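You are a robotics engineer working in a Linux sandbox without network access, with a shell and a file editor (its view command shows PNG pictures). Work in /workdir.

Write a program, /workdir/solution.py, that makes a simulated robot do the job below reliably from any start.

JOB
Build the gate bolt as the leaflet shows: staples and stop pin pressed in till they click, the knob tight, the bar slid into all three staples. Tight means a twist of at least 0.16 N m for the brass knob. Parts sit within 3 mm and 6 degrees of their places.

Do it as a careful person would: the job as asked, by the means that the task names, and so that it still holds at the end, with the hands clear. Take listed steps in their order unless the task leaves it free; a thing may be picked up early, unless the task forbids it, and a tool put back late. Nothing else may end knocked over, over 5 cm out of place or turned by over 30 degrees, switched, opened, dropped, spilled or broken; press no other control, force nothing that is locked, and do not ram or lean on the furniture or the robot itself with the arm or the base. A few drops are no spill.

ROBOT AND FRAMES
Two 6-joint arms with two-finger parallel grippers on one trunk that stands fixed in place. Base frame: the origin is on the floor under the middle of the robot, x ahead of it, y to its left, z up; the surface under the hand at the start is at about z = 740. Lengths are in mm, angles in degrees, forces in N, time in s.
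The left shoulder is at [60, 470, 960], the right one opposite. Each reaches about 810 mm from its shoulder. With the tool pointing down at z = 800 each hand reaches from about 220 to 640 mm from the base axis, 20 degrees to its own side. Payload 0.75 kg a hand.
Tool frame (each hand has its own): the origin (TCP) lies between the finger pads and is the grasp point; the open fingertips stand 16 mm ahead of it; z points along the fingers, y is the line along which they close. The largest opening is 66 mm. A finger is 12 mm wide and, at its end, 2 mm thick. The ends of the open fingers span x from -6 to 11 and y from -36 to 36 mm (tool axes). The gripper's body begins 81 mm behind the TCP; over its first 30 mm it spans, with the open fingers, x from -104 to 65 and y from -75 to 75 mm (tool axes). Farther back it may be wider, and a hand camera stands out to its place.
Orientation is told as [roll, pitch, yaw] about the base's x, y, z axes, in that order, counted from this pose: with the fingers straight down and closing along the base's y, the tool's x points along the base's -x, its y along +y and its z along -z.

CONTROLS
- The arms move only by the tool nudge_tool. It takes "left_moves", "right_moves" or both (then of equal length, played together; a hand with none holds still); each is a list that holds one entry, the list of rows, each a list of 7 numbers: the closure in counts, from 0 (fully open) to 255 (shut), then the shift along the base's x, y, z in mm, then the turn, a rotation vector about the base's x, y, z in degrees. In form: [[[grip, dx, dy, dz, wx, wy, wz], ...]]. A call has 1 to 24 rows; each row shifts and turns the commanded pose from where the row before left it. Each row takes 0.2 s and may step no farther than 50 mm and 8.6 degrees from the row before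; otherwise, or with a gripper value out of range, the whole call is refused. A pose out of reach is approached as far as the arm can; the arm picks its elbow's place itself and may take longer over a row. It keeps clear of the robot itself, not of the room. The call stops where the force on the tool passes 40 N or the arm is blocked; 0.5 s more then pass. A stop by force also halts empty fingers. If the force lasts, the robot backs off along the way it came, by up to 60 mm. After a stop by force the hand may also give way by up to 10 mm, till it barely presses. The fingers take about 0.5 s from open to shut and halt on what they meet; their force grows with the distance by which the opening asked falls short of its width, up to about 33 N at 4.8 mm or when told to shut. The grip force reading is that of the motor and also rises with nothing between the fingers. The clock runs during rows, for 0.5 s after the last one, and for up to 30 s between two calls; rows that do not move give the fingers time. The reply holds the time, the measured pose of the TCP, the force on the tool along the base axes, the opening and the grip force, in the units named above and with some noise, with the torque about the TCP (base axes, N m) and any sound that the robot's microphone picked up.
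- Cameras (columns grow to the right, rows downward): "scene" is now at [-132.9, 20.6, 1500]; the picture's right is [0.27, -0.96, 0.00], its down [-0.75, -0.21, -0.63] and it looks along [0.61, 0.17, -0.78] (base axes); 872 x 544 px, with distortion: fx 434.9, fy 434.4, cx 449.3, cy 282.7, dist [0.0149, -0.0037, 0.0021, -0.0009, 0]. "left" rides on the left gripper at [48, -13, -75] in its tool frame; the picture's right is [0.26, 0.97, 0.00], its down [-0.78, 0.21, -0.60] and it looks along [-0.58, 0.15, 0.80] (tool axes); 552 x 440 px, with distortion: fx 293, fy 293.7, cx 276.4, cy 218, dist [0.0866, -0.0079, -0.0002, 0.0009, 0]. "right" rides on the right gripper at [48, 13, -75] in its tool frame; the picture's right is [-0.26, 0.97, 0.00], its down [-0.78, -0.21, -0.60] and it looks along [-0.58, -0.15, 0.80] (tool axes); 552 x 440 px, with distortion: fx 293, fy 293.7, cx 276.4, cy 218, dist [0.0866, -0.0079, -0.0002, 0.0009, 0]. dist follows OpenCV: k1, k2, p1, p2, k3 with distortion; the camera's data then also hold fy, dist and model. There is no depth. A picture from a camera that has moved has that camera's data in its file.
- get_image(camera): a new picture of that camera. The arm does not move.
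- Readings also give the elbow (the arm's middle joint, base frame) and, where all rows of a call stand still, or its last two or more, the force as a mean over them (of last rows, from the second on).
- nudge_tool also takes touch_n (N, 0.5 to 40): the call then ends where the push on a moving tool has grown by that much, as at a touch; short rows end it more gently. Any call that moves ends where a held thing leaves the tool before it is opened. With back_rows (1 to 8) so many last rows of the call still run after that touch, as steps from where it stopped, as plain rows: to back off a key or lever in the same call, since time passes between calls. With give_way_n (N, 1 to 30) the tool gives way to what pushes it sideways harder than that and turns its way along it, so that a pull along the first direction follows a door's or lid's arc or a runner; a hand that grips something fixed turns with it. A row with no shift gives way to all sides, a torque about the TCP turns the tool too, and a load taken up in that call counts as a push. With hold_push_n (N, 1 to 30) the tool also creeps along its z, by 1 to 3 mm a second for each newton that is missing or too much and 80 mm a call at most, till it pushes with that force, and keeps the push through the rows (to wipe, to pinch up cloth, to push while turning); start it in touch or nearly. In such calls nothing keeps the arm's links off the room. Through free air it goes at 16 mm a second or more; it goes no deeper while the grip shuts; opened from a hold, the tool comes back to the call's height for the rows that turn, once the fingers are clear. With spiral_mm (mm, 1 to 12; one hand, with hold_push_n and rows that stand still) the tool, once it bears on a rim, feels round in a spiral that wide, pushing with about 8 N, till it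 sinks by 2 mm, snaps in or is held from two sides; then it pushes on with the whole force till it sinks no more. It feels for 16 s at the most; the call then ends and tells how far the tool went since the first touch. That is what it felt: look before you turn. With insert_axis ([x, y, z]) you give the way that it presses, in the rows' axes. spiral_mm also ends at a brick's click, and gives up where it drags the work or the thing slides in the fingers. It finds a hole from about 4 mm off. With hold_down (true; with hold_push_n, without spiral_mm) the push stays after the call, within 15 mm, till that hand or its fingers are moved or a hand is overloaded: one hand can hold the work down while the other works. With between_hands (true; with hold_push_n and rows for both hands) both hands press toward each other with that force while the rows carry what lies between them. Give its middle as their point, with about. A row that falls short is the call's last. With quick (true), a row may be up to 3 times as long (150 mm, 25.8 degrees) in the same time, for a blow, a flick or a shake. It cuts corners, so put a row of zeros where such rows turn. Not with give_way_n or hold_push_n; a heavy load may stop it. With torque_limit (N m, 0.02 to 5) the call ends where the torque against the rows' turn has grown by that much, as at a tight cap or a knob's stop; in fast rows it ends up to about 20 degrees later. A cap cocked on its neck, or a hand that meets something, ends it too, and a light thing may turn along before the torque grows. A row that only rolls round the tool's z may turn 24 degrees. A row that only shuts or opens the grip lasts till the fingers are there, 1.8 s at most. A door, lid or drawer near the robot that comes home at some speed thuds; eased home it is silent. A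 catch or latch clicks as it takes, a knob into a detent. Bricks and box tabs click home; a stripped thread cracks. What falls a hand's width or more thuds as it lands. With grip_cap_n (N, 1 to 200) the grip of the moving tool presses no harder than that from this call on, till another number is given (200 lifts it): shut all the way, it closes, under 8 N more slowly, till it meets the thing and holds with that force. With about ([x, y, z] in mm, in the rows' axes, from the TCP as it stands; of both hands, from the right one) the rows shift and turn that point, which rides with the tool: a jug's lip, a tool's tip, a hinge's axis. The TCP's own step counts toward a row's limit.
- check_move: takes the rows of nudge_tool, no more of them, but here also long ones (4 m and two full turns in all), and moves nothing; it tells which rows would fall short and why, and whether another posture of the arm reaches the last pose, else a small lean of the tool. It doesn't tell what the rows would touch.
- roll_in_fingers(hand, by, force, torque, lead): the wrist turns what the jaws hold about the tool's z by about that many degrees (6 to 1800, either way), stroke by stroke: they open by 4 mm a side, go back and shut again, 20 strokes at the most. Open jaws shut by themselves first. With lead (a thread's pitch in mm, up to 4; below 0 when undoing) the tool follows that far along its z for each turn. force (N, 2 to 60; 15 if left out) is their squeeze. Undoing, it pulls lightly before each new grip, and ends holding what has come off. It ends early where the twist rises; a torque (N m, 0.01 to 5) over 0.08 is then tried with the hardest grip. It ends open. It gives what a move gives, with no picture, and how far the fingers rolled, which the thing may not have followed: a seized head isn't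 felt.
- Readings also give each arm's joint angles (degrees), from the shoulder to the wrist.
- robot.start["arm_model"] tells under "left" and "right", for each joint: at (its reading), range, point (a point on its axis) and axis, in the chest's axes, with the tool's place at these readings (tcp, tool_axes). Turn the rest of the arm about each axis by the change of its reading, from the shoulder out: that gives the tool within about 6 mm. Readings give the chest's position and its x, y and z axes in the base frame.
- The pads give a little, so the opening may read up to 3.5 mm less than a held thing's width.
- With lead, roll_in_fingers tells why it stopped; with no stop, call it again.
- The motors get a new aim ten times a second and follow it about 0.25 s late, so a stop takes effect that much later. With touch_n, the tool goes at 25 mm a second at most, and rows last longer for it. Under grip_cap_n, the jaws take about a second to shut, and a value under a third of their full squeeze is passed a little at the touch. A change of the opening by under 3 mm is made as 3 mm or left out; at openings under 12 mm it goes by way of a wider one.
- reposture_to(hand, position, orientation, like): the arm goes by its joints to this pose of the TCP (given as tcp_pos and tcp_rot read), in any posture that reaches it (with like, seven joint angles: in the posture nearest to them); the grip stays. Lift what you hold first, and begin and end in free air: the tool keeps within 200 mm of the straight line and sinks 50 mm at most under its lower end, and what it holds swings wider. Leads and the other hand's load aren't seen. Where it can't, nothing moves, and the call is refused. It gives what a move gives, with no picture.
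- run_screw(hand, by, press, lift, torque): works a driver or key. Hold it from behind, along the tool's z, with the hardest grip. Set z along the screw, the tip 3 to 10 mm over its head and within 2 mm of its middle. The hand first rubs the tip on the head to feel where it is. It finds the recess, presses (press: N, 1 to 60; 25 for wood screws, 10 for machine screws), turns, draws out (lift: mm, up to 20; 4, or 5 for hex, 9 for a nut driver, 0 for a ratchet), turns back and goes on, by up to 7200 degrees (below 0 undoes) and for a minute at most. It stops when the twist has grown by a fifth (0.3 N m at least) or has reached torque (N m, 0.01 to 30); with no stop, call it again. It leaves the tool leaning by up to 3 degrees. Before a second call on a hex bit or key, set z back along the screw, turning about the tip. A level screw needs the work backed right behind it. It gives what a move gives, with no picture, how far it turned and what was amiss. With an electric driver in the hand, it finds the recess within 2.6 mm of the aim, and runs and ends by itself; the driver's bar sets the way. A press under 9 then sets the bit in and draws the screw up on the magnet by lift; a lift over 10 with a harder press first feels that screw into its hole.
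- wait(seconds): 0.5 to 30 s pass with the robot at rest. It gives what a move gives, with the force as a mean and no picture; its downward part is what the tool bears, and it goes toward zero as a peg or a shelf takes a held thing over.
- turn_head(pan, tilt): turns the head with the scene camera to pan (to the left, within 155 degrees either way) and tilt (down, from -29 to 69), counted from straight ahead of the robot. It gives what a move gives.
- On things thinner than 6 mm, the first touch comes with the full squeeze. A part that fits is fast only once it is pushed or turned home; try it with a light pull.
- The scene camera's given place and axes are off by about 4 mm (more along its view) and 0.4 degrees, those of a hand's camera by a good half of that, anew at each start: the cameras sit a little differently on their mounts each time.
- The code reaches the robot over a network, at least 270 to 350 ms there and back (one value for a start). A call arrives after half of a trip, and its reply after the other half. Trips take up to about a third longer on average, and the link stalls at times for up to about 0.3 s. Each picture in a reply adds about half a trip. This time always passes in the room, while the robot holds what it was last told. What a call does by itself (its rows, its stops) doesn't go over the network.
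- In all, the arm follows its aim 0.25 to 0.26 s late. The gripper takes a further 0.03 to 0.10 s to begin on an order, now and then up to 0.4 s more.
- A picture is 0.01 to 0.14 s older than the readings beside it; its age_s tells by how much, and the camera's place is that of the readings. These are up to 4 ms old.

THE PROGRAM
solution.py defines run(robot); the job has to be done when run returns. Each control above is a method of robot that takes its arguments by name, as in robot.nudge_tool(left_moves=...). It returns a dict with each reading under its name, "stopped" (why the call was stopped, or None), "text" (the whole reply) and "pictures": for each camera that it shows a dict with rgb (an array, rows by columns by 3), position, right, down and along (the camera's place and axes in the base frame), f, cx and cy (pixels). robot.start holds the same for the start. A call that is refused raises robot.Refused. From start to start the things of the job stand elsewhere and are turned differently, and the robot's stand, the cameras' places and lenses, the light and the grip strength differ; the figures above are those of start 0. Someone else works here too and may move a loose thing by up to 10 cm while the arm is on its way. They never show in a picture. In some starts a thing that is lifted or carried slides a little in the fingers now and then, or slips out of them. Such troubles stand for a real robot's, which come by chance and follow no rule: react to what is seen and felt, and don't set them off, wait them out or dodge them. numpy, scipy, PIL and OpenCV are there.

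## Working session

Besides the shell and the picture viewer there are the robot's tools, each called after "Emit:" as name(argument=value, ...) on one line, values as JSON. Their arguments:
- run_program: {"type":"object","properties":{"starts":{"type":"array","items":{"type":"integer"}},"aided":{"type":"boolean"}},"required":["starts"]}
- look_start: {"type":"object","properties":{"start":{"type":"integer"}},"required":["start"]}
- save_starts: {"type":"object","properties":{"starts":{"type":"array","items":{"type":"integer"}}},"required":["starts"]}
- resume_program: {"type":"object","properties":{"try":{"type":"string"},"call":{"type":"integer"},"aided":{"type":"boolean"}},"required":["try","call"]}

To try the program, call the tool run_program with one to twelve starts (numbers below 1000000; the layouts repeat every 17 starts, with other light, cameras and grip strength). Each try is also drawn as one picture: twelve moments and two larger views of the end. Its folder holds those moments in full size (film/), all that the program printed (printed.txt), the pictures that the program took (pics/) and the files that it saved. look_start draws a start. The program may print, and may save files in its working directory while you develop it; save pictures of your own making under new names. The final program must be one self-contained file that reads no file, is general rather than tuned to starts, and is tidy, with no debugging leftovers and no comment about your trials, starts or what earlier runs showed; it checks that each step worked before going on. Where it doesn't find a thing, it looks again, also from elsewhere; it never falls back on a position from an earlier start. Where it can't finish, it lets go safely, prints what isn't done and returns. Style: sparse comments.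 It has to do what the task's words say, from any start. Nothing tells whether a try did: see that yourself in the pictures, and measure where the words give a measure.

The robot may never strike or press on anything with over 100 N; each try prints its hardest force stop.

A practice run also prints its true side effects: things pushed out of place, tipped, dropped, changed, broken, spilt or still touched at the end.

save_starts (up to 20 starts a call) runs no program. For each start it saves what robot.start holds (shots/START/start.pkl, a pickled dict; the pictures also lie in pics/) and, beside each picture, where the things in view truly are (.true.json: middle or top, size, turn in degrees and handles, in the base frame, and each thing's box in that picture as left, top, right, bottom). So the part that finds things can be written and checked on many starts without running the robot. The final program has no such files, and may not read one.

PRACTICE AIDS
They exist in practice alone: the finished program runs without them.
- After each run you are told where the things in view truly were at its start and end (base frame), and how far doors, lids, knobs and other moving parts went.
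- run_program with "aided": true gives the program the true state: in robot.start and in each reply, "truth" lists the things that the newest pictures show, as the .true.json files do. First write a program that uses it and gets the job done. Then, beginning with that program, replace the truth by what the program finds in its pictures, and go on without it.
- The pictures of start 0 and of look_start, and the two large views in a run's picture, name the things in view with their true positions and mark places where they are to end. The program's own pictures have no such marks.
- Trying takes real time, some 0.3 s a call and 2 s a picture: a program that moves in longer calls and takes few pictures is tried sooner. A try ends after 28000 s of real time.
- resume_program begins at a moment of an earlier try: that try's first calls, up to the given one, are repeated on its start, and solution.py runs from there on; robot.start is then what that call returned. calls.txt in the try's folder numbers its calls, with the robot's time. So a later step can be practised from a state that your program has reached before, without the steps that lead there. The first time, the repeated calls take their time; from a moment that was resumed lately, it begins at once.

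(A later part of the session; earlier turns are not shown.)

```bash
cd /workdir && cat src/l_build.py
```

```text
# Twists on the knob beyond the wrist's own friction, in N m: the one aimed at and the least that counts as tight.
FIRM, TIGHT = 0.28, 0.19


class Job(Staging):
    def __init__(self, robot):
        super().__init__(robot)
        self.todo, self.built, self.troubled = list(self.steps()), {}, False

    def over(self, seat, height):
        return shift(z=height) @ self.board.pose @ seat @ inv(self.builder.hold)

    def sight(self):
        arm = self.builder
        view = arm.look()
        self.see_hold(arm, view)
        self.see_board(view.without(placed(arm.part.shape, view.tool @ arm.hold), 4))

    def insert(self, seat, touch, enough, deep, floor=-10):
        """Lowers the held part into its seat. The heights above the seat are: first contact, safe to let go, lowest aim
        and lowest possible. The camera judges depth least well, so further tries go nearer and farther."""
        arm = self.builder
        arm.travel(self.over(seat, touch + 28), self.things)
        for offset in (0, 1.6, -1.6, 0, 3.2, -3.2):
            arm.settle(self.over(seat, touch + 10), 2, 3)
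            self.sight()
            if min(arm.ease(self.over(seat, enough)), self.leeway(self.over(seat, enough), arm.opening)) < -5:
                raise Trouble(f'the {arm.part.name} has swung too far in the fingers')
            point = apply(arm.hold, (0, 0, arm.part.lo[:, 2].min()))
            ray = (apply(arm.tool, point) - apply(arm.tool, MOUNT[arm.hand][:3, 3])) * [1, 1, 0]
            aside = pose(offset * ray / norm(ray))
            arm.settle(aside @ self.over(seat, touch + 3), 0.7, 1.5, point)
            if floor < deep + arm.creep(aside @ self.over(seat, deep), point) < enough:
                return
            arm.rise(10)
        raise Trouble(f'the {arm.part.name} does not go in')

    def build_in(self, part, seat):
        """Counts a part as belonging to the board from now on."""
        self.things.remove(part)
        self.built[seat[0, 3], part.name] = part, seat
        self.reshape_board()

    def reshape_board(self):
        self.board.reshape(BOARD + [piece for part, seat in self.built.values() for piece in placed(part.shape, seat)])

    def put_in(self, part, seats, heights):
        seat = self.fetch(part, seats, seats)
        if seat is None:
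            return self.seat_of(part, seats)
        self.insert(seat, *heights)
        self.release(self.builder)
        self.builder.rise(25, 15)
        return seat

    def lay_plate(self, name, x):
        part = self.named(name)[0]
        seat = self.put_in(part, [shift(x) @ turn(z=yaw) for yaw in (0, 180)], (8.6, 3.3, 0))
        self.locate(part)
        if self.seat_of(part, [seat, seat @ turn(z=180)]) is None:
            raise Trouble(f'the {name} does not lie on its pegs')
        self.build_in(part, seat)

    def stand_in(self, name, seats, heights):
        def effort(part):
            if self.seat_of(part, seats) is not None:
                return 0
            return norm(part.centre - shoulder(self.builder.hand)) + 300 * (not self.plan_mount(part, self.seatings(part, seats)))

        part = min(self.named(name), key=effort)
        self.build_in(part, self.put_in(part, seats, heights))

    def fit_staple(self, x):
        if (x, 'staple') not in self.built:
            self.stand_in('staple', [shift(x, 0, 5) @ turn(z=yaw) for yaw in (0, 180)], (16, 12, 7))
        self.press_home('staple', x)

    def fit_pin(self):
        if (PIN_X, 'pin') not in self.built:
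            self.stand_in('pin', [shift(PIN_X) @ turn(z=yaw) for yaw in range(0, 360, 15)], (14, 9.5, 5))
        self.press_home('pin', PIN_X)

    def press(self, place, hardest):
        """Presses with the shut fingers on a place of the board until something clicks.
        Returns how high above it they then are, and whether it did click."""
        arm, top = self.builder, apply(self.board.pose, place)
        G = self.plan_touch(arm, top)
        if G is None:
            raise Trouble('there is no room to press')
        point, relative = apply(inv(G), top), inv(self.board.pose) @ G
        self.shunned.append(shift(z=5) @ G)
        self.use(arm).open_to(0)
        arm.travel(shift(z=40) @ G, self.things)
        self.see_board(arm.look())
        G = self.board.pose @ relative
        arm.settle(shift(z=12) @ G, 1.0, 2, point)
        arm.creep(shift(z=1.5) @ G, point)
        free, before = arm.bias, len(self.sounds)
        for force in range(7, hardest + 1, 6):
            here = shift(z=-arm.miss(G, point)[2]) @ G
            aim = arm.trim(here, point, np.array([2, 2, 1, 3, 3, 3])) + arm.lean(-force * EZ, point)
            if arm.send([(arm.aim + aim) / 2, aim], still=4) or self.sounds[before:] or arm.miss(G, point)[2] > 4:
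                break
        height = -arm.miss(G, point)[2]
        arm.relax(free)
        arm.rise(30)
        return height, any('snap' in sound or 'click' in sound for sound in self.sounds[before:])

    def press_home(self, name, x, tries=3):
        """A part that does not click may be home already; then its height tells."""
        part, seat = self.built[x, name]
        for n in range(4):
            height, clicked = self.press(apply(seat, (0, 0, part.hi[:, 2].max())), 37 if name == 'pin' else 25 + 3 * n)
            if clicked or (n + 1 >= tries and -3 < height < 1.2):
                return
        if height < 0:
            self.lost.append(part.at(self.board.pose @ self.built.pop((x, name))[1]))
            self.reshape_board()
        raise Trouble(f'the {name} does not click home')

    def start_bar(self):
        """Guides the bar through the first staple, its nose down on the plate, until the plate can bear it."""
        arm, bar = self.builder, self.named('bar')[0]
        at = lambda x, height, y=0: self.over(shift(x, y, 11) @ turn(y=2), height)
        if self.fetch(bar, [shift(-163, 0, 11)], [shift(x, 0, 11) for x in range(-140, 50, 3)]) is None:
            return
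        arm.travel(at(-163, 40), self.things)
        arm.settle(at(-163, 16), 1.5, 2.5)
        self.sight()
        nose, way = apply(arm.hold, (87, 0, 0)), self.board.pose[:3, 0]
        arm.settle(at(-163, 6), 0.8, 1.0, nose)
        for y in (0, 0, 0.8, -0.8, 1.6, -1.6):
            arm.settle(at(-161, 2.6, y), 0.7, 0.7, nose)
            if arm.creep(at(-136, 2.6, y), nose, 2.5, way) < 6:
                break
        else:
            arm.settle(at(-165, 3), 1.5, 1.5, nose)
            raise Trouble('the bar does not enter the staple')
        try:
            for x, height in ((-116, 1.8), (-98, 1.2), (-80, 0.8)):
                arm.creep(at(x, height, y), TIP, 5, way)
        finally:
            self.release(arm)
        arm.rise(40)
        self.see_bar(bar, BORE)

    def see_bar(self, bar, feature):
        """Measures by its bore or its knob how far the bar is slid in."""
        x, views = (inv(self.board.pose) @ bar.pose)[0, 3], []
        for _ in range(2):
            views.append(self.view_of(self.builder, apply(bar.pose, (BORE_X, 0, 6)), unlike=views))
        self.see_board(*[view.without(placed(BAR + feature, bar.pose), 3) for view in views])
        B = self.board.pose
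        A = adjoint(pose(r=B[:3, :3]))
        doubt = A @ np.diag([4, 0.8, 0.1, 0.1, 0.1, 0.1]) ** 2 @ A.T
        found = best_fit(fit(views, feature, B @ shift(x + d, 0, 11), doubt, (7, 5, 3, 2)) for d in (0, 5, -5, 10, -10))
        if found.score < 0.45:
            raise Trouble('the bar is not where it was put')
        bar.pose = found.pose
        return (inv(B) @ bar.pose)[0, 3]

    def slide(self, bar, stroke):
        """Pushes the bar at one end with the shut fingers, so that it finds its own way through the staples."""
        arm, way = self.builder, self.board.pose[:3, 0] * np.sign(stroke)
        end = apply(bar.pose, (-95 * np.sign(stroke), 0, -1.5))
        options = []
        for sign, tilt in itertools.product((1, -1), range(-16, 33, 8)):
            across = np.cross(EZ, way)
            G = grasp(end, rot(-across * tilt) @ -EZ, across * sign)
            lead = ((apply(G, PUSHER) - end) @ way).max()
            options.append((pose(-way * (lead + 5)) @ G, 1 - abs(tilt - 10) / 60))
        ends = lambda G: (G, pose(way * (abs(stroke) + 5)) @ G)
        choice = best_of(options, lambda o: o[1] * min(arm.ease(*ends(o[0])), 14),
                         lambda o: o[1] * (8 + min(self.leeway(G, 0, bar) for G in ends(o[0]))))
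        if choice is None:
            raise Trouble('the bar is out of reach')
        G = choice[0]
        arm.open_to(0)
        arm.travel(shift(z=30) @ G, self.things)
        with self.trying(G):
            self.reach_down(arm, G)
        free = arm.bias
        bar.pose = pose(way * (arm.shove(G, way, abs(stroke) + 5) - 5)) @ bar.pose
        arm.bias = free
        arm.follow(arm.line(pose(-5 * way) @ arm.tool))
        arm.rise(30)

    def slide_home(self, feature):
        bar, extra, last = self.named('bar')[0], 0, 0
        for n in range(7):
            stroke = BAR_X - self.see_bar(bar, feature)
            if abs(stroke) < 1 + 0.2 * n:
                return
            extra, last = min(extra + abs(stroke) / 2, 1.5) if stroke * last > 0 else 0, stroke
            self.slide(bar, stroke + (0.8 + extra) * np.sign(stroke))
        raise Trouble('the bar does not slide home')

    def bore(self):
        return inv(self.board.pose) @ self.named('bar')[0].pose @ shift(BORE_X, 0, 6)

    def fit_knob(self):
        knob = self.named('knob')[0]
        if self.knob_height(knob) > 8.5:
            self.put_in(knob, [self.bore() @ turn(z=yaw) for yaw in range(0, 360, 15)], (7, 6.85, 3, 4))
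            if self.knob_height(knob) > 8.5:
                raise Trouble('the knob does not stand in the bore')
        self.tighten(knob)
        if self.knob_height(knob) > 2.5:
            raise Trouble('the knob is not down on the bar')

    def knob_height(self, knob):
        """Measures how high the knob stands in the bore. Out of it, its height counts as endless."""
        bar, seat, views = self.named('bar')[0], self.board.pose @ self.bore(), []
        while len(views) < 4 and norm(knob.centre - seat[:3, 3]) < 30:
            for _ in range(2):
                views.append(self.view_of(self.builder, apply(seat, (0, 0, 20)), unlike=views))
            self.see_board(*[view.without(bar.solid + knob.solid, 3) for view in views[-2:]])
            found = best_fit(fit(views[-2:], KNOB, seat @ shift(z=z), [2.5, 2.5, 3, 3, 3, 0.1]) for z in (0, 5))
            off = untwist(inv(seat) @ found.pose)
            if found.score > 0.6 and norm(off[:2]) < 6 and norm(off[3:5]) < 12 and off[2] > -2.5:
                knob.pose, bar.pose = found.pose, bar.pose @ shift(off[0])
                return off[2]
        return np.inf

    def twist_reading(self):
        return self.builder.reply[self.builder.hand + '_moment'][2]

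    def tighten(self, knob):
        """Screws the knob in from above, a wrist's turn at a time."""
        arm, frictions = self.builder, []
        spin, middle = SIDE[arm.hand] * np.eye(6)[5], np.zeros(3)
        seat = (self.board.pose @ self.bore())[2, 3]
        for _ in range(14):
            G = pose(apply(knob.pose, (0, 0, 10)) + TIP[2] * EZ, DOWN[:3, :3])
            if arm.ease(G @ turn(z=-arm.joints(G) @ spin)) < 0:
                raise Trouble('the knob is out of reach')
            G = G @ turn(z=-158 - arm.joints(G) @ spin)
            arm.open_to(44)
            if norm(arm.miss(G, middle)[:3]) > 8:
                arm.travel(shift(z=30) @ G, self.things)
            else:
                arm.follow(arm.sweep(arm.q - (158 + arm.q @ spin) * spin))
            arm.settle(G, 0.7, 1.2, middle)
            arm.send([arm.aim + 3 * spin], still=3)
            frictions.append(self.twist_reading())
            arm.open_to(0)
            if not 21 < arm.opening < 29:
                raise Trouble('the grip on the knob failed')
            arm.send([arm.aim + arm.lean(-4 * EZ)])
            start, borne = arm.q @ spin, self.turn_knob(spin, np.median(frictions))
            knob.pose = shift(z=max(seat - knob.pose[2, 3], (start - arm.q @ spin) / 360)) @ knob.pose
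            if borne > TIGHT:
                break
        else:
            raise Trouble('the knob does not get tight')
        print(f'The knob bore a twist of {borne:.2f} N m.')
        arm.open_to(44)
        arm.rise(40)

    def turn_knob(self, spin, friction):
        """One stroke, in small steps once the knob resists. Returns the greatest twist that it bore."""
        arm, peak, small = self.builder, 0, 0
        while arm.aim @ spin < 155 and peak < FIRM:
            if small:
                arm.send([arm.aim + spin], still=4)
                small -= 1
                peak = max(peak, self.twist_reading() - friction)
            else:
                stopped = arm.send([arm.aim + a * spin for a in np.arange(4, min(80, 160 - arm.aim @ spin), 4)], torque_limit=0.1)
                small = 18 * bool(stopped or self.twist_reading() - friction > 0.11)
            if arm.opening < 21:
                raise Trouble('the knob has left the fingers')
            if small == 1 and peak > TIGHT:
                break
        return peak

    def attempt(self, step, *args):
        for _ in range(10):
            try:
                if self.troubled:
                    self.recover()
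                return step(*args)
            except (Trouble, self.robot.Refused) as trouble:
                print(f'Trying again, as {trouble}.')
                self.troubled = True
        raise Trouble('it went wrong too often')

    def recover(self):
        for arm in self.arms:
            self.let_go(arm)
        if self.surveyed:
            before = self.board.pose
            self.review()
            for part in self.things:
                if part.carry and (abs(apply(inv(before), part.centre) - 25 * EZ) < (150, 58, 25)).all():
                    part.pose = self.board.pose @ inv(before) @ part.pose
            self.seek(*map(copy.copy, self.lost))
        self.troubled = False

    def steps(self):
        yield 'find the board', self.survey
        yield 'find the parts', self.seek
        yield 'choose an arm', self.choose_builder
        yield 'bring the board within reach', self.bring_board
        yield 'lay the back plate on its pegs', self.lay_plate, 'back plate', -10
        yield 'lay the keeper plate on its pegs', self.lay_plate, 'keeper plate', 102
        for n, x in enumerate(STAPLE_X, 1):
            yield f'press staple {n} in', self.fit_staple, x
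        yield 'start the bar', self.start_bar
        yield 'slide the bar in', self.slide_home, BORE
        yield 'screw the knob in', self.fit_knob
        yield 'bring the bar back to its place', self.slide_home, placed(KNOB, shift(BORE_X, 0, 6))
        yield 'press the stop pin in', self.fit_pin

    def build(self):
        while self.todo:
            self.attempt(*self.todo[0][1:])
            self.todo.pop(0)
            if any('pop' in sound for sound in self.sounds):
                self.todo[:0] = [(f'press the {name} home again', self.press_home, name, x, 1)
                                 for x, name in self.built if name in SMALL]
            for memory in (self.sounds, self.shunned, self.fruitless):
                memory.clear()

    def withdraw(self):
        for arm in self.arms:
            try:
                self.let_go(arm)
                self.park(arm)
            except (Trouble, self.robot.Refused) as trouble:
                print(f'The {arm.hand} hand is not parked, as {trouble}.')


def run(robot):
    job = Job(robot)
    try:
        job.build()
        print('The gate bolt is built.')
    except Exception as trouble:
        print(f'Giving up, as {trouble}. Not done:', ', '.join(step[0] for step in job.todo) + '.')
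    finally:
        job.withdraw()
```

```bash
cd /workdir && cat src/b_shapes.py src/c_vision.py src/f_room.py
```

```text
# A shape is a list of convex pieces: (corner points, material).

def box(x0, x1, y0, y1, z0, z1):
    return np.array(list(itertools.product((x0, x1), (y0, y1), (z0, z1))), float)


def lathe(x, y, profile, n=16):
    a = np.arange(n) * 2 * np.pi / n
    return np.array([[x + r * np.cos(t), y + r * np.sin(t), z] for r, z in profile for t in a])


def placed(shape, M):
    return [(apply(M, X), material) for X, material in shape]


def plate(half, peg_x, leg_xs):
    slab = np.concatenate([lathe(x, y, [(5, 0), (5, 5)]) for x in (5 - half, half - 5) for y in (-22, 22)])
    return ([(slab, 'metal')] + [(lathe(x, y, [(3.35, 5)]), 'hole') for x in (-peg_x, peg_x) for y in (-PEG_Y, PEG_Y)]
            + [(lathe(x, y, [(3.1, 5)]), 'hole') for x in leg_xs for y in (-LEG_Y, LEG_Y)])


BOARD_H = 28.0
PIN_X, STAPLE_X, LEG_Y = -125.0, (-55.0, 35.0, 102.0), 12.6
PEG_X, PEG_Y = (-73.0, 53.0, 85.0, 119.0), 19.0
BOARD = ([(box(-150, 150, -58, 58, -26.8, 0), 'wood'), (lathe(PIN_X, 0, [(3.1, 0)]), 'hole')]
         + [(lathe(x, y, [(2.62, 0)]), 'hole') for x in STAPLE_X for y in (-LEG_Y, LEG_Y)]
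         + [(lathe(x, y, [(3, 0), (3, 4.7), (1.3, 8.6)]), 'metal') for x in PEG_X for y in (-PEG_Y, PEG_Y)])
BACK, KEEPER = plate(75, 63, (-45, 45)), plate(26, 17, (0,))
BAR_X, BORE_X = 20.0, -18.0
BORE = [(lathe(BORE_X, 0, [(3.8, 6)]), 'hole')]
BAR_BODY = [(box(-95, 87, -9, 9, -6, 6), 'unseen'), (box(87, 95, -5.5, 5.5, -3.2, 3.2), 'unseen')]
BAR_CORNERS = np.r_[BAR_BODY[0][0], BAR_BODY[1][0][4:]]
BAR_FACES = [(normal, [(BAR_CORNERS[BAR_CORNERS @ normal > 0], 'steel')] + holes)
             for normal, holes in ((EZ, BORE), (-EZ, []), (EY, []), (-EY, []))]
BAR = BAR_BODY + BAR_FACES[0][1]
STAPLE = ([(np.r_[box(-7, 7, -16, 16, 13.2, 15.4), box(-7, 7, -12, 12, 18.2, 18.2)], 'metal')]
          + [(box(-7, 7, 10 * s, 16 * s, 0, 13.2), 'metal') for s in (1, -1)]
          + [(lathe(0, y, [(2.33, 0), (2.33, -13.6), (1.2, -16)]), 'metal') for y in (-LEG_Y, LEG_Y)])
KNOB = [(lathe(0, 0, [(3.5, 32.6), (9.2, 30.9), (13.4, 25.9), (13.4, 16.2), (5.6, 10)], 24), 'brass'),
        (lathe(0, 0, [(5.6, 10), (5.6, 5)]), 'brass'), (lathe(0, 0, [(5.6, 5), (7.8, 2.3), (7.8, 0)]), 'brass'),
        (lathe(0, 0, [(2.85, 0), (2.85, -7)]), 'metal')]
PIN = [(lathe(0, 0, [(1.5, 19.7), (4.6, 18.2), (7.5, 15.5), (7.5, 0)]), 'metal'),
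       (lathe(0, 0, [(2.85, 0), (2.85, -11.5), (1.45, -13.8)]), 'metal')]
REST = ([(box(-108, 108, y - 6, y + 6, 0, 14), 'wood') for y in (-56, -15, 15, 56)]
        + [(box(x - 8, x + 8, -56, 56, 0, 5), 'wood') for x in (-60, 60)])
RACK = ([(box(-120, 120, -28, 28, 0, 24), 'wood'), (lathe(50, 0, [(3.9, 24)]), 'hole'), (lathe(98, 0, [(5, 24)]), 'hole')]
        + [(lathe(x, y, [(3.55, 24)]), 'hole') for x in (-95, -45, 5) for y in (-LEG_Y, LEG_Y)])

# The gripper, in the tool's frame. TIP lies between the ends of the fingers.
TIP = np.array([3.5, 0, 16.2])
BLADE = np.r_[box(-1.4, 8.4, -0.1, 2, 16.2, 16.2), box(-24.7, -24.7, 6.4, 27.6, -48, -48), box(20, 20, 7.2, 27.6, -42, -42)]
PUSHER = np.array([[-1.4, 0, 16.2], [8.4, 0, 16.2], [-4.1, 0, 8.7], [9.9, 0, 8.7]])
KNUCKLE = np.r_[lathe(17.3, -50.5, [(10.9, 8.2), (10.9, 25.5)])[:, [0, 2, 1]], box(-28, 20, 7, 25.5, -70, -48)]


def fingers(opening, pieces=(BLADE, KNUCKLE)):
    return [(X * [1, s, 1] + [0, s * opening / 2, 0], 'metal') for s in (1, -1) for X in pieces]


def lattice(x0, x1, y0, y1, z0, z1, step=16):
    axes = [np.linspace(a, b, int(np.ceil((b - a) / step)) + 1) for a, b in ((x0, x1), (y0, y1), (z0, z1))]
    X = np.array(list(itertools.product(*axes)))
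    return X[((X == X.min(0)) | (X == X.max(0))).any(1)]


BULGES = ((38, -78), (52, -70), (65, -82), (52, -95), (-55, -100), (-70, -92), (-85, -84), (-104, -96), (-104, -112), (-80, -135))
BODY = np.concatenate([lattice(-24, 24, -75, 75, -100, -72), lattice(-38, 32, -36, 36, -140, -84, 24),
                       lattice(-34, 34, -34, 34, -240, -150, 34)] + [lattice(x, x, -27, 27, z, z) for x, z in BULGES])
FINGER = np.unique(np.concatenate([lattice(-1.4 - 25 * t, 8.4 + 14 * t, 6 * t, 2 + 29 * t, *[16.2 - 62 * t] * 2, 14)
                                   for t in np.r_[0, 0.06, 0.13, 0.2:1.2:0.12]]), axis=0)


# Hues, as the logarithms of red and of blue over green.
GREEN, OAK = np.array([-0.11, -0.14]), np.array([0.3, -0.39])


class View:
    """A picture, its material maps and its camera. `eye` is the camera's pose in the frame that fits refer to."""

    def __init__(self, picture):
        self.rgb = picture['rgb']
        u, _, vt = np.linalg.svd(np.array([picture['right'], picture['down'], picture['along']], float).T)
        self.told = self.eye = pose(picture['position'], u @ vt)
        self.K = np.array([[picture['f'], 0, picture['cx']], [0, picture.get('fy', picture['f']), picture['cy']], [0, 0, 1]])
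        self.dist = np.array(picture.get('dist', np.zeros(5)), float)
        self.size = self.rgb.shape[:2]
        self.hidden = np.zeros(self.size, np.uint8)
        image = cv2.GaussianBlur(self.rgb.astype(np.float32), (0, 0), 0.8)
        level = image.mean(2)
        dark, dim = np.percentile(level[::3, ::3], (2, 18))
        grey = image[level <= dim][::5]
        self.image = (image / np.median(grey / (grey.mean(1, keepdims=True) + 1e-3), 0)).astype(np.float32)
        log = np.log(np.maximum(self.image - 0.55 * dark, 0.2 * dark + 1))
        hue, light = log[..., ::2] - log[..., 1:2], log.mean(2)
        cloth = hue[(hue < (-0.02, -0.03)).all(2) & (light > np.log(dark + 1) + 0.4)][::5]
        unmix = inv(np.array([1.15 * np.median(cloth, 0) if len(cloth) > 1500 else GREEN, OAK]))
        green, wood = np.clip(hue @ unmix, 0, 1.2).transpose(2, 0, 1)
        metal = np.clip(1 - green - wood, 0, 1)
        maps = {'green': green, 'wood': np.minimum(wood, 1), 'steel': metal, 'metal': metal - 0.6 * light,
                'hole': 0.4 * metal - 1.2 * light, 'brass': np.clip(-hue[..., 1] - 0.3, 0, 0.6) * 1.6,
                'light': light, 'gleam': 3 * np.minimum(np.log((level + 0.1) / (dark + 0.1)), 0.3)}
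        self.maps = {name: m.astype(np.float32) for name, m in maps.items()}

    def seen_from(self, eye):
        view = copy.copy(self)
        view.eye = eye
        return view

    def pixels(self, X):
        x, y = X[..., 0] / X[..., 2], X[..., 1] / X[..., 2]
        k1, k2, p1, p2, k3 = self.dist
        r = np.minimum(x * x + y * y, 3)
        f = 1 + r * (k1 + r * (k2 + r * k3))
        return np.stack([(x * f + 2 * p1 * x * y + p2 * (r + 2 * x * x)) * self.K[0, 0] + self.K[0, 2],
                         (y * f + 2 * p2 * x * y + p1 * (r + 2 * y * y)) * self.K[1, 1] + self.K[1, 2]], -1)

    def project(self, X):
        return self.pixels(apply(inv(self.eye), X))

    def rim(self, X, spacing=3.0):
        """Points along the outline of a convex piece: in the camera's frame, as pixels, and their outward normals."""
        X = apply(inv(self.eye), X)
        front = X[:, 2] >= 12
        if not front.any():
            return None
        if not front.all():
            a, b = X[front][:, None], X[~front][None]
            X = np.r_[X[front], (a + (b - a) * ((a[..., 2] - 12) / (a[..., 2] - b[..., 2]))[..., None]).reshape(-1, 3)]
        rays = X[:, :2] / X[:, 2:]
        hull = cv2.convexHull(rays.astype(np.float32), returnPoints=False)[:, 0]
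        if len(hull) < 3:
            return None
        after = np.r_[hull[1:], hull[0]]
        length = norm(rays[after] - rays[hull], axis=1) * self.K[0, 0] + 1e-9
        ends = np.r_[0, np.cumsum(length)]
        count = int(np.clip(ends[-1] / spacing, 10, 900))
        along = (np.arange(count) + 0.5) * ends[-1] / count
        i = np.searchsorted(ends, along) - 1
        a, b, t = X[hull[i]], X[after[i]], (along - ends[i]) / length[i]
        t = t * a[:, 2] / (t * a[:, 2] + (1 - t) * b[:, 2])
        points = a + (b - a) * t[:, None]
        uv = self.pixels(points)
        tangent = self.pixels(points + 0.002 * (b - a)) - uv
        tangent /= norm(tangent, axis=1, keepdims=True) + 1e-12
        return points, uv, tangent[:, ::-1] * [1, -1]

    def mask(self, shape, grow=0):
        mask = np.zeros(self.size, np.uint8)
        for X, _ in shape:
            rim = self.rim(X, 2.0)
            if rim:
                paint(mask, rim[1])
        return cv2.dilate(mask, np.ones((2 * grow + 1,) * 2, np.uint8)) if grow else mask

    def contrast(self, shape):
        """How much more like steel the picture is within a shape's outline than just around it."""
        core, ring = cv2.erode(self.mask(shape), np.ones((3, 3))), self.mask(shape, 6) - self.mask(shape, 2)
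        inside, around = (cv2.mean(self.maps['steel'], zone & (1 - self.hidden))[0] for zone in (core, ring))
        return inside - around

    def gloom(self, point):
        """How much darker it is around a point than in the lit part of the picture."""
        around = sample(self.maps['light'], self.project(lathe(*point[:2], [(14, point[2]), (22, point[2])]))[None])
        return np.percentile(self.maps['light'][::4, ::4], 85) - np.median(around)

    def without(self, shape, grow=2):
        view = copy.copy(self)
        view.hidden = self.hidden | self.mask(shape, grow)
        return view

    def outline(self, shape, M):
        """The points of a shape's outline that can show as edges, as `rim` gives them and with their materials."""
        rims = collections.defaultdict(list)
        for X, material in shape:
            rim = material != 'unseen' and self.rim(apply(M, X), 6.0 if material == 'wood' else 3.0)
            if rim:
                rims[material].append(rim)
        found = [(np.zeros((0, 3)), np.zeros((0, 2)), np.zeros((0, 2)), np.zeros(0, str))]
        for material, pieces in rims.items():
            mask = np.zeros(self.size, np.uint8)
            for rim in pieces:
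                paint(mask, rim[1])
            points, uv, normal = map(np.concatenate, zip(*pieces))
            outside = uv + 2 * normal
            bad = covered(mask, outside) | covered(self.hidden, uv) | covered(self.hidden, outside)
            bad |= norm(points[:, :2], axis=1) > 1.25 * points[:, 2]
            solids = [X for X, m in shape if m not in (material, 'hole')]
            if solids:
                camera = inv(M) @ self.eye
                bad[~bad] = shaded(camera[:3, 3], apply(camera, points[~bad]), solids)
            found.append((points[~bad], uv[~bad], normal[~bad], np.full(len(uv), material)[~bad]))
        return [np.concatenate(column) for column in zip(*found)]

    def drops(self, materials, uv, across):
        """How much each row's material falls off across its pixels. Deep shade has no hue, but it is darker than metal."""
        inner, outer, drop = uv - across[:, None], uv + across[:, None], np.zeros(uv.shape[:2], np.float32)
        fall = lambda name, rows: sample(self.maps[name], inner[rows]) - sample(self.maps[name], outer[rows])
        for material in set(materials):
            rows = materials == material
            drop[rows] = np.maximum(fall(material, rows), np.minimum(fall('gleam', rows), 0.35) if material == 'metal' else -1)
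        return drop

    def edges(self, materials, uv, normal, reach):
        """How far along its normal each outline point finds its edge, and how strong that is."""
        step, span = (0.5, 1.5) if reach < 8 else (1, 2)
        along = np.arange(-reach, reach + step, step)
        grid = uv[:, None] + normal[:, None] * along[:, None]
        drop = self.drops(materials, grid, span * normal)
        best = np.argmax(np.minimum(drop, 0.5 + 0.2 * drop) * np.exp(-0.5 * (along / reach) ** 2), 1)
        rows = np.arange(len(best))
        strength = drop[rows, best]
        if step == 1:
            return along[best], strength
        colour = sample(self.image, grid[rows, best, None] + normal[:, None] * step * np.arange(-6, 7)[:, None])
        change = colour[:, 9:12].mean(1) - colour[:, 1:4].mean(1)
        slope = np.einsum('nkc,nc->nk', colour[:, 2:] - colour[:, :-2], change)
        k = np.argmax(slope[:, 1:-1] * np.exp(-0.5 * (np.arange(-4, 5) / 5) ** 2), 1) + 1
        a, b, c = slope[rows, k - 1], slope[rows, k], slope[rows, k + 1]
        return along[best] + step * (k - 5 + np.clip(0.5 * (a - c) / np.minimum(a - 2 * b + c, -1e-6), -1, 1)), strength


def sample(image, uv):
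    uv = uv.astype(np.float32)
    return cv2.remap(image, uv[..., 0], uv[..., 1], cv2.INTER_LINEAR, borderMode=cv2.BORDER_REPLICATE)


def paint(mask, uv, value=1):
    cv2.fillPoly(mask, [np.round(np.clip(uv, -3000, 3000) * 8).astype(np.int32)], value, shift=3)


def covered(mask, uv):
    height, width = mask.shape
    u, v = np.round(uv).astype(int).T
    return (u < 2) | (u > width - 3) | (v < 2) | (v > height - 3) | (mask[v.clip(0, height - 1), u.clip(0, width - 1)] > 0)


def shaded(eye, X, solids):
    """Which points lie behind or within one of the solids, each taken as a box."""
    lo, hi = np.array([S.min(0) for S in solids]) + 0.2, np.array([S.max(0) for S in solids]) - 0.2
    rate = 1 / (X - eye + 1e-9)[:, None]
    a, b = (lo - eye) * rate, (hi - eye) * rate
    return (np.minimum(a, b).max(2).clip(0) < np.maximum(a, b).min(2).clip(None, 1)).any(1)


def nudged(M, x):
    return pose(M[:3, 3] + x[:3], rot(x[3:]) @ M[:3, :3])


Fit = collections.namedtuple('Fit', 'pose score count weight')
WIDE, NEAR, FINE = (30, 20, 12, 7, 5, 3, 2), (12, 7, 5, 3, 2), (5, 3, 2)


def fit(views, shape, guess, doubt, reaches=NEAR, start=None):
    """Aligns a shape's outline with the edges in the views. The doubt about the guess lists shifts, then turns."""
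    M = guess if start is None else start
    prior = np.diag(1 / np.square(doubt)) if np.ndim(doubt) == 1 else inv(doubt)
    for reach in reaches:
        rows = []
        for view in views:
            points, uv, normal, materials = view.outline(shape, M)
            if len(points):
                pull = np.stack([((view.pixels(points + 0.01 * e) - uv) * normal).sum(1) * 100 for e in np.eye(3)], 1)
                pull = pull @ view.eye[:3, :3].T
                lever = apply(view.eye, points) - M[:3, 3]
                rows.append((np.c_[pull, np.cross(lever, pull) * RAD], *view.edges(materials, uv, normal, reach)))
        if sum(len(row[1]) for row in rows) < 8:
            return Fit(M, 0.0, 0, np.zeros((6, 6)))
        J, offset, strength = [np.concatenate(column) for column in zip(*rows)]
        trust = np.clip((strength - 0.08) / 0.25, 0, 1)
        moved, x = np.r_[M[:3, 3] - guess[:3, 3], rotvec(M[:3, :3] @ guess[:3, :3].T)], np.zeros(6)
        for scale in np.maximum(reach * np.array([1.5, 1, 0.6, 0.4, 0.4]), 0.8):
            w = trust / (1 + ((offset - J @ x) / scale) ** 2) ** 2 / max(scale, 1.5) ** 2
            weight = (J.T * w) @ J
            x = solve(weight + prior, (J.T * w) @ offset - prior @ moved)
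        M = nudged(M, x)
    miss = offset - J @ x
    return Fit(M, float(np.mean(trust * (abs(miss) < 1.2))), len(miss), weight)


def best_fit(fits):
    return max(fits, key=lambda found: found.score)


class Thing:
    """`lying` is its usual pose on a point of the table and `odd` lists the others.
    `carry` lists grips to move it with, `mount` those to build it in with."""

    def __init__(self, name, shape, lying=np.eye(4), carry=(), mount=None, odd=()):
        self.name, self.lying, self.odd, self.pose = name, lying, list(odd), lying
        self.carry, self.mount, self.mark = carry, mount or carry, None
        self.reshape(shape)

    def reshape(self, shape):
        self.shape = shape
        solids = [X for X, material in shape if material not in ('hole', 'steel')]
        self.lo, self.hi = np.array([X.min(0) for X in solids]), np.array([X.max(0) for X in solids])
        self.middle = (self.lo.min(0) + self.hi.max(0)) / 2
        self.radius, self.corners = norm(self.hi.max(0) - self.middle), np.concatenate(solids)
        self.skin = np.concatenate([lattice(*np.c_[lo, hi].ravel(), 12) for lo, hi in zip(self.lo, self.hi)])

    @property
    def centre(self):
        return apply(self.pose, self.middle)

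    @property
    def solid(self):
        return placed(self.shape, self.pose)

    def at(self, M):
        other = copy.copy(self)
        other.pose = M
        return other

    def laid_at(self, point, yaw=0):
        return self.at(pose((*point[:2], TABLE), (0, 0, yaw)) @ self.lying)

    def showing(self, M):
        """Its shape as it shows in a pose. Steep faces of the bar mirror the table and give no edge."""
        if self.name != 'bar':
            return self.shape
        return BAR_BODY + [piece for normal, pieces in BAR_FACES if M[2, :3] @ normal > 0.35 for piece in pieces]

    def gaps(self, X):
        X = apply(inv(self.pose), X)[:, None]
        out = np.maximum(self.lo - X, X - self.hi)
        return (norm(np.maximum(out, 0), axis=2) + np.minimum(out.max(2), 0)).min(1)

    def distance(self, X, horizon=60):
        return self.gaps(X[norm(X - self.centre, axis=1) < self.radius + horizon]).min(initial=horizon)

    def surroundings(self, margin=15):
        """Points that have to be in view to see the whole of it."""
        X = apply(self.pose, box(*np.c_[self.lo.min(0), self.hi.max(0)].ravel())) - self.centre
        return self.centre + np.r_[X * [1 + margin / self.radius, 1 + margin / self.radius, 1], X / 4]


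def spread(poses, X):
    poses = np.reshape(poses, (-1, 4, 4))
    return (np.einsum('pij,nj->pni', poses[:, :3, :3], X) + poses[:, None, :3, 3]).reshape(-1, 3)


def finger_points(opening):
    return np.concatenate([FINGER * [1, s, 1] + [0, s * opening / 2, 0] for s in (1, -1)])


def clearance(X, things, table=True):
    return min([X[:, 2].min() - TABLE if table else 60] + [thing.distance(X) for thing in things])


def grasp(point, approach, closing):
    """The tool's pose with the ends of the fingers at a point."""
    z = np.asarray(approach, float) / norm(approach)
    y = closing - z * (z @ closing)
    R = np.c_[np.cross(y, z), y, z] / [norm(y), norm(y), 1]
    return pose(point - R @ TIP, R)


def above(G, height):
    """A pose from which the open fingers come down to G without moving sideways."""
    up = EZ - G[:3, 1] * G[2, 1]
    return pose(up * height / norm(up)) @ G


def aimed(hand, point, distance, yaw, lean, tilt):
    """The tool's pose at which its camera sees a point just beyond the fingertips."""
    camera = MOUNT[hand][:3, 3]
    ray = 0.25 * EX - camera / norm(camera)
    R = rot(yaw * EZ) @ rot(lean * EX) @ rot(tilt * EY) @ DOWN[:3, :3]
    return pose(point - R @ (camera + ray * distance / norm(ray)), R)


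Grip = collections.namedtuple('Grip', 'pose width opening weight')


def grips(point, down, across, width, tilts, margins=(8, 4.5), weight=1.0, rise=0.0):
    """Grips across a part. A leaning tool is set higher by `rise` times the sine of its lean."""
    return [Grip(grasp(point - down * rise * abs(np.sin(tilt * RAD)), rot(across * tilt) @ down, across * sign), width,
                 min(width + 2 * margin, WIDEST), weight * (1 - abs(tilt) / 70) * (1 if margin == margins[0] else 0.8))
            for tilt in tilts for sign in (1, -1) for margin in margins]


def slanted(point, width):
    """The grip on a lying part that leaves the hand clear of the board once the part stands upright."""
    approach = rot(40 * EY) @ EX
    G = grasp(point, approach, np.cross(EX, approach))
    return [Grip(G, width, width + 16, 1), Grip(G, width, width + 9, 0.8)]


def plate_grips(x, across, width):
    return grips((x, 0, 1), -EZ, across, width, (0, 8, -8, 16, -16, 24, -24), (8,), 1 - abs(x) / 25, 4.9)


def bar_grips(x):
    return grips((x, 0, -1.5), -EZ, EY, 18, (0, 10, -10, 20, -20, 30, -30), (7, 4.5), rise=4.9)


def on_side(height, middle):
    return shift(z=height) @ turn(y=90) @ shift(z=-middle)


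def small_grips(*spots):
    return [grip for point, across, width, weight in spots
            for grip in grips(point, EX, across, width, LEANS, weight=weight, rise=3)]


LEANS = (0, 12, -12, 24, -24, 36, -36, 48, -48)
KINDS = {thing.name: thing for thing in (
    Thing('board', BOARD, shift(z=BOARD_H)),
    Thing('rack', RACK),
    Thing('rest', REST),
    Thing('back plate', BACK, carry=[grip for x in (0, 10, -10) for grip in plate_grips(x, EY, 54)]),
    Thing('keeper plate', KEEPER, carry=plate_grips(0, EY, 54) + plate_grips(0, EX, 52)),
    Thing('bar', BAR, shift(z=6), bar_grips(0), odd=[shift(z=9) @ turn(x=90)]),
    Thing('knob', KNOB, on_side(13, 12.8),
          small_grips(((7.5, 0, 21), EY, 26, 1), ((5, 0, 3), EY, 15, 0.5), ((3, 0, 12.8), EZ, 39.6, 0.3)),
          slanted((2.5, 0, 18.5), 26), [shift(z=32.6) @ DOWN]),
    Thing('staple', STAPLE, on_side(7, 1.1),
          small_grips(((4.5, 0, 8), EY, 32, 1), ((4, 0, 15.7), EZ, 5, 0.5), *[((4, y, 6), EY, 6, 0.45) for y in (13, -13)]),
          slanted((0, 0, 9), 32), [shift(z=18.2) @ DOWN, shift(z=16) @ turn(x=90)]),
    Thing('pin', PIN, on_side(8, 3), small_grips(((5, 0, 8), EY, 15.5, 1), ((4, 0, -7), EY, 5.7, 0.45), ((3, 0, 3), EZ, 34, 0.3)),
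          slanted((2, 0, 7), 15.5)))}
ROBOT = Thing('robot', [(box(0, 188, -700, 700, 700, 842), 'metal')]
              + [(box(0, 203, y - 90, y + 90, 700, 900), 'metal') for y in (-470, 470)])
MIDWAY = Thing('midway', [(box(270, 450, -90, 90, TABLE, TABLE + 20), 'green')])


def best_of(options, bound, exact):
    """The option whose exact merit is highest and above zero. `bound` is a quick upper limit of that merit."""
    top, choice = 0, None
    for limit, option in sorted(((bound(option), option) for option in options), key=lambda pair: -pair[0]):
        if limit <= top:
            break
        merit = min(limit, exact(option))
        if merit > top:
            top, choice = merit, option
    return choice
```

```bash
cd /workdir && cat dev.py | head -150; for s in 106 107 111 112; do echo == $s; grep -n INJECT runs/055_start$s/log.txt | cut -c1-200; done; cat /tmp/cases.py /tmp/ev.py
```

```text
import sys,pickle,glob,time,json,os
for _f in sorted(glob.glob('/workdir/src/*.py')): exec(compile(open(_f).read(),_f,'exec'))
np.set_printoptions(precision=2,suppress=True,linewidth=170)
def log(*a):
    with open('log.txt','a') as f: print(*a,file=f)
def draw(v,shape,z=2,im=None,col=(0,0,255),M=np.eye(4)):
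    if im is None:im=cv2.resize((255*(v.rgb[:,:,::-1]/255)**.75).astype(np.uint8),None,fx=z,fy=z,interpolation=cv2.INTER_CUBIC)
    for u in v.outline(shape,M)[1]:cv2.circle(im,tuple(np.round(((u+.5)*z-.5)*8).astype(int)),5,col,-1,cv2.LINE_AA,3)
    return im
def cut(im,uv,z,w,h=None):
    h=h or w;return cv2.getRectSubPix(im,(w,h),(float(uv[0]*z),float(uv[1]*z)))
def sheet(ims,cols,out='/workdir/v/a.png'):
    ims=list(ims)
    H=max(i.shape[0] for i in ims);W=max(i.shape[1] for i in ims)
    ims=[np.pad(i,((0,H-i.shape[0]),(0,W-i.shape[1]),(0,0))) for i in ims]
    while len(ims)%cols:ims.append(np.zeros_like(ims[0]))
    cv2.imwrite(out,np.vstack([np.hstack(ims[k:k+cols]) for k in range(0,len(ims),cols)]))
def pack(v):
    return dict(rgb=v.rgb,position=v.told[:3,3],right=v.told[:3,0],down=v.told[:3,1],along=v.told[:3,2],f=v.K[0,0],fy=v.K[1,1],cx=v.K[0,2],cy=v.K[1,2],dist=v.dist,extra={k:getattr(v,k) for k in ('camera','state','eye','opening','tool','hidden') if hasattr(v,k)})
def unpack(p):
    v=View(p);v.__dict__.update(p.get('extra',{}));return v
def roughmask(v):
    m=((v.maps['steel']>.6)&(v.maps['light']<np.percentile(v.maps['light'],2)+1.1)).astype(np.uint8);t=np.zeros_like(m)
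    for poly in ([(0,110),(180,110),(180,170),(20,440),(0,440)],[(320,195),(335,162),(380,165),(552,260),(552,440),(380,440)]):
        p=np.array(poly)
        if v.camera=='right':p=p*[-1,1]+[552,0]
        cv2.fillPoly(t,[p],1)
    v.hidden=cv2.dilate(m&t,np.ones((7,7),np.uint8));return v
class Counted:
    def __init__(s,r,n=0):s.r=r;s.n=n;s.start=r.start;s.Refused=r.Refused
    def __getattr__(s,k):
        if k.startswith('__') or k in('r','truth','last'):raise AttributeError(k)
        f=getattr(s.r,k)
        def g(**a):
            s.n+=1;r=f(**a);s.last=r
            if isinstance(r,dict) and r.get('truth'):s.truth=r['truth']
            return r
        return g
    def __getstate__(s):return {'n':s.n}
    def __setstate__(s,d):s.__dict__.update(d)

KIND={'oak show board':BOARD,'back plate':BACK,'keeper plate':KEEPER,'slide bar':BAR,'guide staple':STAPLE,'brass knob':KNOB,'stop pin':PIN,'plate rest':REST,'staple rack':RACK}
NAME={'oak show board':'board','back plate':'back plate','keeper plate':'keeper plate','slide bar':'bar','guide staple':'staple','brass knob':'knob','stop pin':'pin','plate rest':'rest','staple rack':'rack'}
def from_truth(t):
    n=t['name'];c=np.array(t['centre'],float);Z=turn(z=t['yaw'])
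    if n=='leaflet':return None
    if n in('guide staple','brass knob','stop pin'):M=pose(c)@Z@turn(y=90)@shift(z={'g':-1.1,'b':-12.8,'s':-5}[n[0]])
    elif n=='oak show board':M=pose([c[0],c[1],768])@Z
    elif n=='slide bar':M=pose(c)@Z
    else:M=pose(c)@Z@shift(z=-t['size'][2]/2)
    return KINDS[NAME[n]].at(M)
def snap(a,name):
    v=a.look();pickle.dump(pack(v),open(f'view_{name}.pkl','wb'));return v
def show(a,tag=''):
    r=a.reply;h=a.hand
    log(tag,'tip',apply(a.tool,TIP),'F',np.array(r[h+'_wrist_force']),'M',np.array(r[h+'_moment']),'o',a.opening,'g',r[h+'_grasp_force'],'t',r['t'],'stop',r['stopped'])
def save(name,robot,*state):pickle.dump((robot.n,state),open(f'ck_{name}.pkl','wb'));log('ck',name,robot.n)
def tru(robot,name):
    return [(t['centre'],t['yaw'],t['tilt'],t['foot_top_z']) for t in robot.truth if name in t['name']]
def film(a,name,shapes=()):
    v=snap(a,name);im=draw(v,[],2)
    for s in shapes:im=draw(v,s,2,im)
    cv2.imwrite(f'f_{name}.png',im);return v

def best(a,cands):
    return max(cands,key=lambda c:min(a.ease(c[0]),25)-c[1])[0]
def sound(a):
    t=[l for l in a.reply['text'].split('\n') if not l.startswith(('left','right','chest','head','t:'))]
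    if t:log('   TEXT',t)
def load(robot,path):
    n,state=pickle.load(open('/workdir/runs/'+path+'.pkl','rb'));state[0].place_bases();return (Counted(robot,n),*state)
def resume_arm(robot,h,cal):
    a=Arm(robot,h,cal);a.grip=int(np.clip(255*(1-a.opening/65.9),0,255)) if robot.start[h+'_grasp_force']<10 else 255;return a

# ---- tracing
import traceback
_fit=fit;TR={'job_step':'','n':0,'depth':0,'fits':[],'job':None}
def fit(views,shape,guess,spread,reaches=NEAR,start=None):
    f=_fit(views,shape,guess,spread,reaches,start);TR['fits'].append((views,shape,guess,f));TR['fits']=TR['fits'][-200:];return f
def brief(x):
    if isinstance(x,Arm):return x.hand
    if isinstance(x,Thing):return x.name+str(np.round(x.centre).astype(int))
    if isinstance(x,Grip):return f'grip(z{np.round(x.pose[:3,2],2)},o{x.opening:.0f},w{x.weight:.2f})'
    if isinstance(x,np.ndarray) and x.shape==(4,4):return f'@{np.round(x[:3,3],1)}'
    if isinstance(x,np.ndarray):return str(np.round(x,1)) if x.size<8 else '[..]'
    if isinstance(x,list) and len(x)>4:return ''
    if isinstance(x,(tuple,list)):return '('+','.join(map(brief,x[:4]))+')'
    if isinstance(x,(float,np.floating)):return f'{x:.2f}'
    if isinstance(x,(int,str,bool,np.bool_)) or x is None:return str(x)
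    return type(x).__name__
def traced(cls,name,pics=False,after=None):
    if not hasattr(cls,name):return
    f=getattr(cls,name)
    def g(self,*a,**k):
        n0=self.robot.n;ind='  '*TR['depth'];t0=time.process_time()
        if pics:TR['fits']=[]
        if name=='see_board' and TR['depth']>0 and not pics:return f(self,*a,**k)
        if name in HEAD:log(f'{ind}{n0} > {name}',*map(brief,a))
        TR['depth']+=1;r=None
        try:
            r=f(self,*a,**k);return r
        except Trouble as e:
            r='!! '+str(e);raise
        finally:
            TR['depth']-=1;dt=time.process_time()-t0
            if self.robot.n>n0 or name not in('park','open_to'):log(f'{ind}{n0}-{self.robot.n} {name}',*([] if name in HEAD else map(brief,a)),'=>',brief(r),after(self,a,k) if after else '',f'cpu{dt:.1f}' if dt>1.5 else '')
            if pics and TR['fits']:
                by={}
                for x in TR['fits']:
                    key=(len(x[1]),id(x[0][0].rgb))
                    if key not in by or x[3].score>=by[key][3].score:by[key]=x
                ims={}
                for vs,sh,gs,ft in by.values():
                    log(f'{ind}    fit[{len(sh)}]x{len(TR["fits"])} s={ft.score:.2f} n={ft.count} d=',np.r_[ft.pose[:3,3]-gs[:3,3],rotvec(ft.pose[:3,:3]@gs[:3,:3].T)].round(1))
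                    for v in vs:ims[id(v.rgb)]=draw(v,sh,1.5,ims.get(id(v.rgb)),M=ft.pose)
                for j,im in enumerate(ims.values()):cv2.imwrite(f'f{self.robot.n:04d}_{name}{j}.jpg',im)
                pickle.dump([([pack(v) for v in vs],sh,gs,ft.pose) for vs,sh,gs,ft in by.values()],open(f'v{self.robot.n:04d}_{name}.pkl','wb'))
    g.__name__=name;setattr(cls,name,g)
HEAD=('pick','move','fetch','insert','press','put_down','pull','slide','recover','seek','make_room','turn_over','drag','tighten','let_go')
for _n in HEAD+('plan_move','park','turn_knob','unthread','choose_builder','calibrate'):traced(Job,_n)
for _n in('examine','confirm','sight','see_bar','knob_height','sight_mark','review','find_bore'):traced(Job,_n,True)
_sb=Job.see_board
def _sb2(job,*v):
    B=job.board.pose;_sb(job,*v);log('  '*TR['depth'],'see_board s=%.2f'%TR['fits'][-1][3].score,untwist(inv(B)@job.board.pose).round(1))
Job.see_board=_sb2
def _miss(a,ar,k):
    pt=k.get('point',next((x for x in ar[1:] if isinstance(x,np.ndarray)),TIP));return f"miss {a.miss(ar[0],pt).round(1)} F{a.reply[a.hand+'_wrist_force']}"
traced(Arm,'settle',after=_miss);traced(Arm,'creep',after=_miss);traced(Arm,'travel',after=lambda a,ar,k:f'q{a.q.round(0)} t{a.reply["t"]}')
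traced(Arm,'shove');traced(Arm,'open_to',after=lambda a,ar,k:f'o={a.opening}')
_read=Arm.read
def _r(a,reply):
    n=len(a.sounds);_read(a,reply)
    if a.sounds[n:] or reply.get('stopped'):log('      ***',a.robot.n,a.sounds[n:],reply.get('stopped'))
Arm.read=_r
def keep(job,name):
    pickle.dump(job,open(f'ck_{name}.pkl','wb'));log('=== ck',name,job.robot.n)
Job.set_knob=Job.g=None
def restore(robot,path):
    job=pickle.load(open('/workdir/runs/'+path+'.pkl','rb'));job.robot.__init__(robot,job.robot.n)
    for t in job.things+job.lost+[a.part for a in(job.left,job.right) if a.part]:
        if t.name in KINDS and t.name not in WOOD:t.__dict__.update(KINDS[t.name].at(t.pose).__dict__)
    job.__dict__.setdefault('shunned',collections.deque(maxlen=4));job.__dict__.setdefault('fruitless',collections.deque(maxlen=60))
    job.__dict__.setdefault('surveyed',job.todo[0][0]!='find the board')
    for a in job.arms:
        if not hasattr(a,'field'):a.field=View(job.robot.get_image(camera=a.hand)['pictures'][a.hand]).seen_from(MOUNT[a.hand]).without(fingers(66),4)
    job.things=[ROBOT if t.name=='robot' else t for t in job.things]
    return job
def truth(job,*names):
    job.robot.get_image(camera='scene')
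    log('TRUTH',[(t['name'],t['centre'],t['yaw'],t['tilt'],t['foot_top_z']) for t in job.robot.truth if any(n in t['name'] for n in names)])
== 106
182:INJECT 153 back plate at [-137.  -16.   26.] truth [([-134.0, -9.0, 4.0], 7)]
369:INJECT 366 staple at [ 52. -13.  48.] truth [([65.0, -28.0, 10.0], 90), ([-49.0, 5.0, 6.0], 0), ([390.0, -8.0, -21.0], 90)]
== 107
351:INJECT 361 staple at [32.  6. 54.] truth [([-54.0, 1.0, 6.0], 0), ([46.0, 1.0, 12.0], 90), ([239.0, 247.0, -20.0], 90)]
== 111
189:INJECT 152 back plate at [-63.   9.  51.] truth [([-61.0, 11.0, 11.0], 6)]
332:INJECT 294 staple at [-55.  -3.  63.] truth [([429.0, -166.0, -21.0], 90), ([-28.0, -120.0, -21.0], 90), ([76.0, -102.0, -21.0], 90)]
479:INJECT 451 staple at [ 55. -39.  57.] truth [([429.0, -166.0, -21.0], 90), ([-53.0, 2.0, 6.0], 0), ([66.0, 4.0, 22.0], 180)]
== 112
172:INJECT 144 back plate at [-9. -4. 38.] truth [([-7.0, -1.0, 2.0], 0)]
269:INJECT 223 staple at [ 101. -123.   15.] truth [([120.0, 136.0, -22.0], 90), ([320.0, -29.0, -21.0], 90), ([105.0, -119.0, -21.0], 90)]
456:INJECT 440 staple at [100. -12.  62.] truth [([38.0, -0.0, 6.0], 0), ([108.0, -14.0, 12.0], 72), ([-52.0, 1.0, 6.0], 0)]
import sys;sys.path.insert(0,'/workdir')
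from dev import *
import re
cases=[]
for run in sorted(glob.glob('runs/03[6-9]_start*')+glob.glob('runs/04*_start*')+glob.glob('runs/05*_start*')):
    if not os.path.exists(run+'/log.txt'):continue
    s=int(run.split('start')[1]);T=[t for t in map(from_truth,pickle.load(open(f'data/scene_{17+s%17}.pkl','rb'))[1]) if t]
    txt=open(run+'/log.txt').read()
    if '##### find_the_parts' not in txt:continue
    part=txt.split('##### find_the_parts')[1].split('#####')[0].split('TROUBLE')[0]
    for m in re.finditer(r'\d+-(\d+) examine (pin|staple)\[([^\]]*)\]',part):
        f=f'{run}/v{int(m[1]):04d}_examine.pkl'
        if not os.path.exists(f):continue
        c=np.array(m[3].split(),float);t=min((t for t in T if t.name in SMALL),key=lambda t:norm(t.centre-c))
        vs=pickle.load(open(f,'rb'))[-1][0]
        cases.append(dict(f=f,c=c,true=(t.name,t.centre) if norm(t.centre-c)<26 else None,views=vs,wood=[(t.name,t.pose) for t in T if t.name in WOOD]))
pickle.dump(cases,open('/tmp/cases.pkl','wb'));print(len(cases),sum(c['true'] is None for c in cases))
import sys;sys.path.insert(0,'/workdir')
from dev import *
from multiprocessing import Pool
def do(c):
    vs=[unpack(p) for p in c['views']];g=KINDS['staple'].at(pose((*c['c'][:2],TABLE))@KINDS['staple'].lying)
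    sup=[KINDS[n].at(P) for n,P in c['wood']];sup=[t for t in sup if t.distance(apply(g.pose,g.skin))<15];o={}
    for n in SMALL:
        k=KINDS[n];f=search(vs,k.at(pose((*c["c"][:2],TABLE))@k.lying),sup,sup);t=k.at(f.pose)
        o[n]=(f.score,f.count,np.mean([v.contrast(t.solid) for v in vs]),norm(t.centre-c['true'][1]) if c['true'] else 0)
    return c['f'][5:],c['true'] and c['true'][0],o,len(sup)
if __name__=='__main__':
    R=Pool(2).map(do,pickle.load(open('/tmp/cases.pkl','rb')));pickle.dump(R,open('/tmp/R.pkl','wb'))
    for lab in('staple','pin',None):
        for n in SMALL:
            A=np.array([o[n] for f,l,o,s in R if l==lab]);print(lab,'as',n,len(A),'score',np.sort(A[:,0])[[0,1,2,len(A)//2,-3,-2,-1]],'contrast',np.sort(A[:,2])[[0,1,2,len(A)//2,-3,-2,-1]])
    for f,l,o,s in R:
        ok=[n for n in SMALL if o[n][0]>SURE[n] and o[n][1]>60 and o[n][2]>.4];got=max(ok,key=lambda n:o[n][0]*o[n][1]**.5,default=None)
        if got!=l:print(f,l,got,s,{n:np.round(o[n],2).tolist() for n in o})
```

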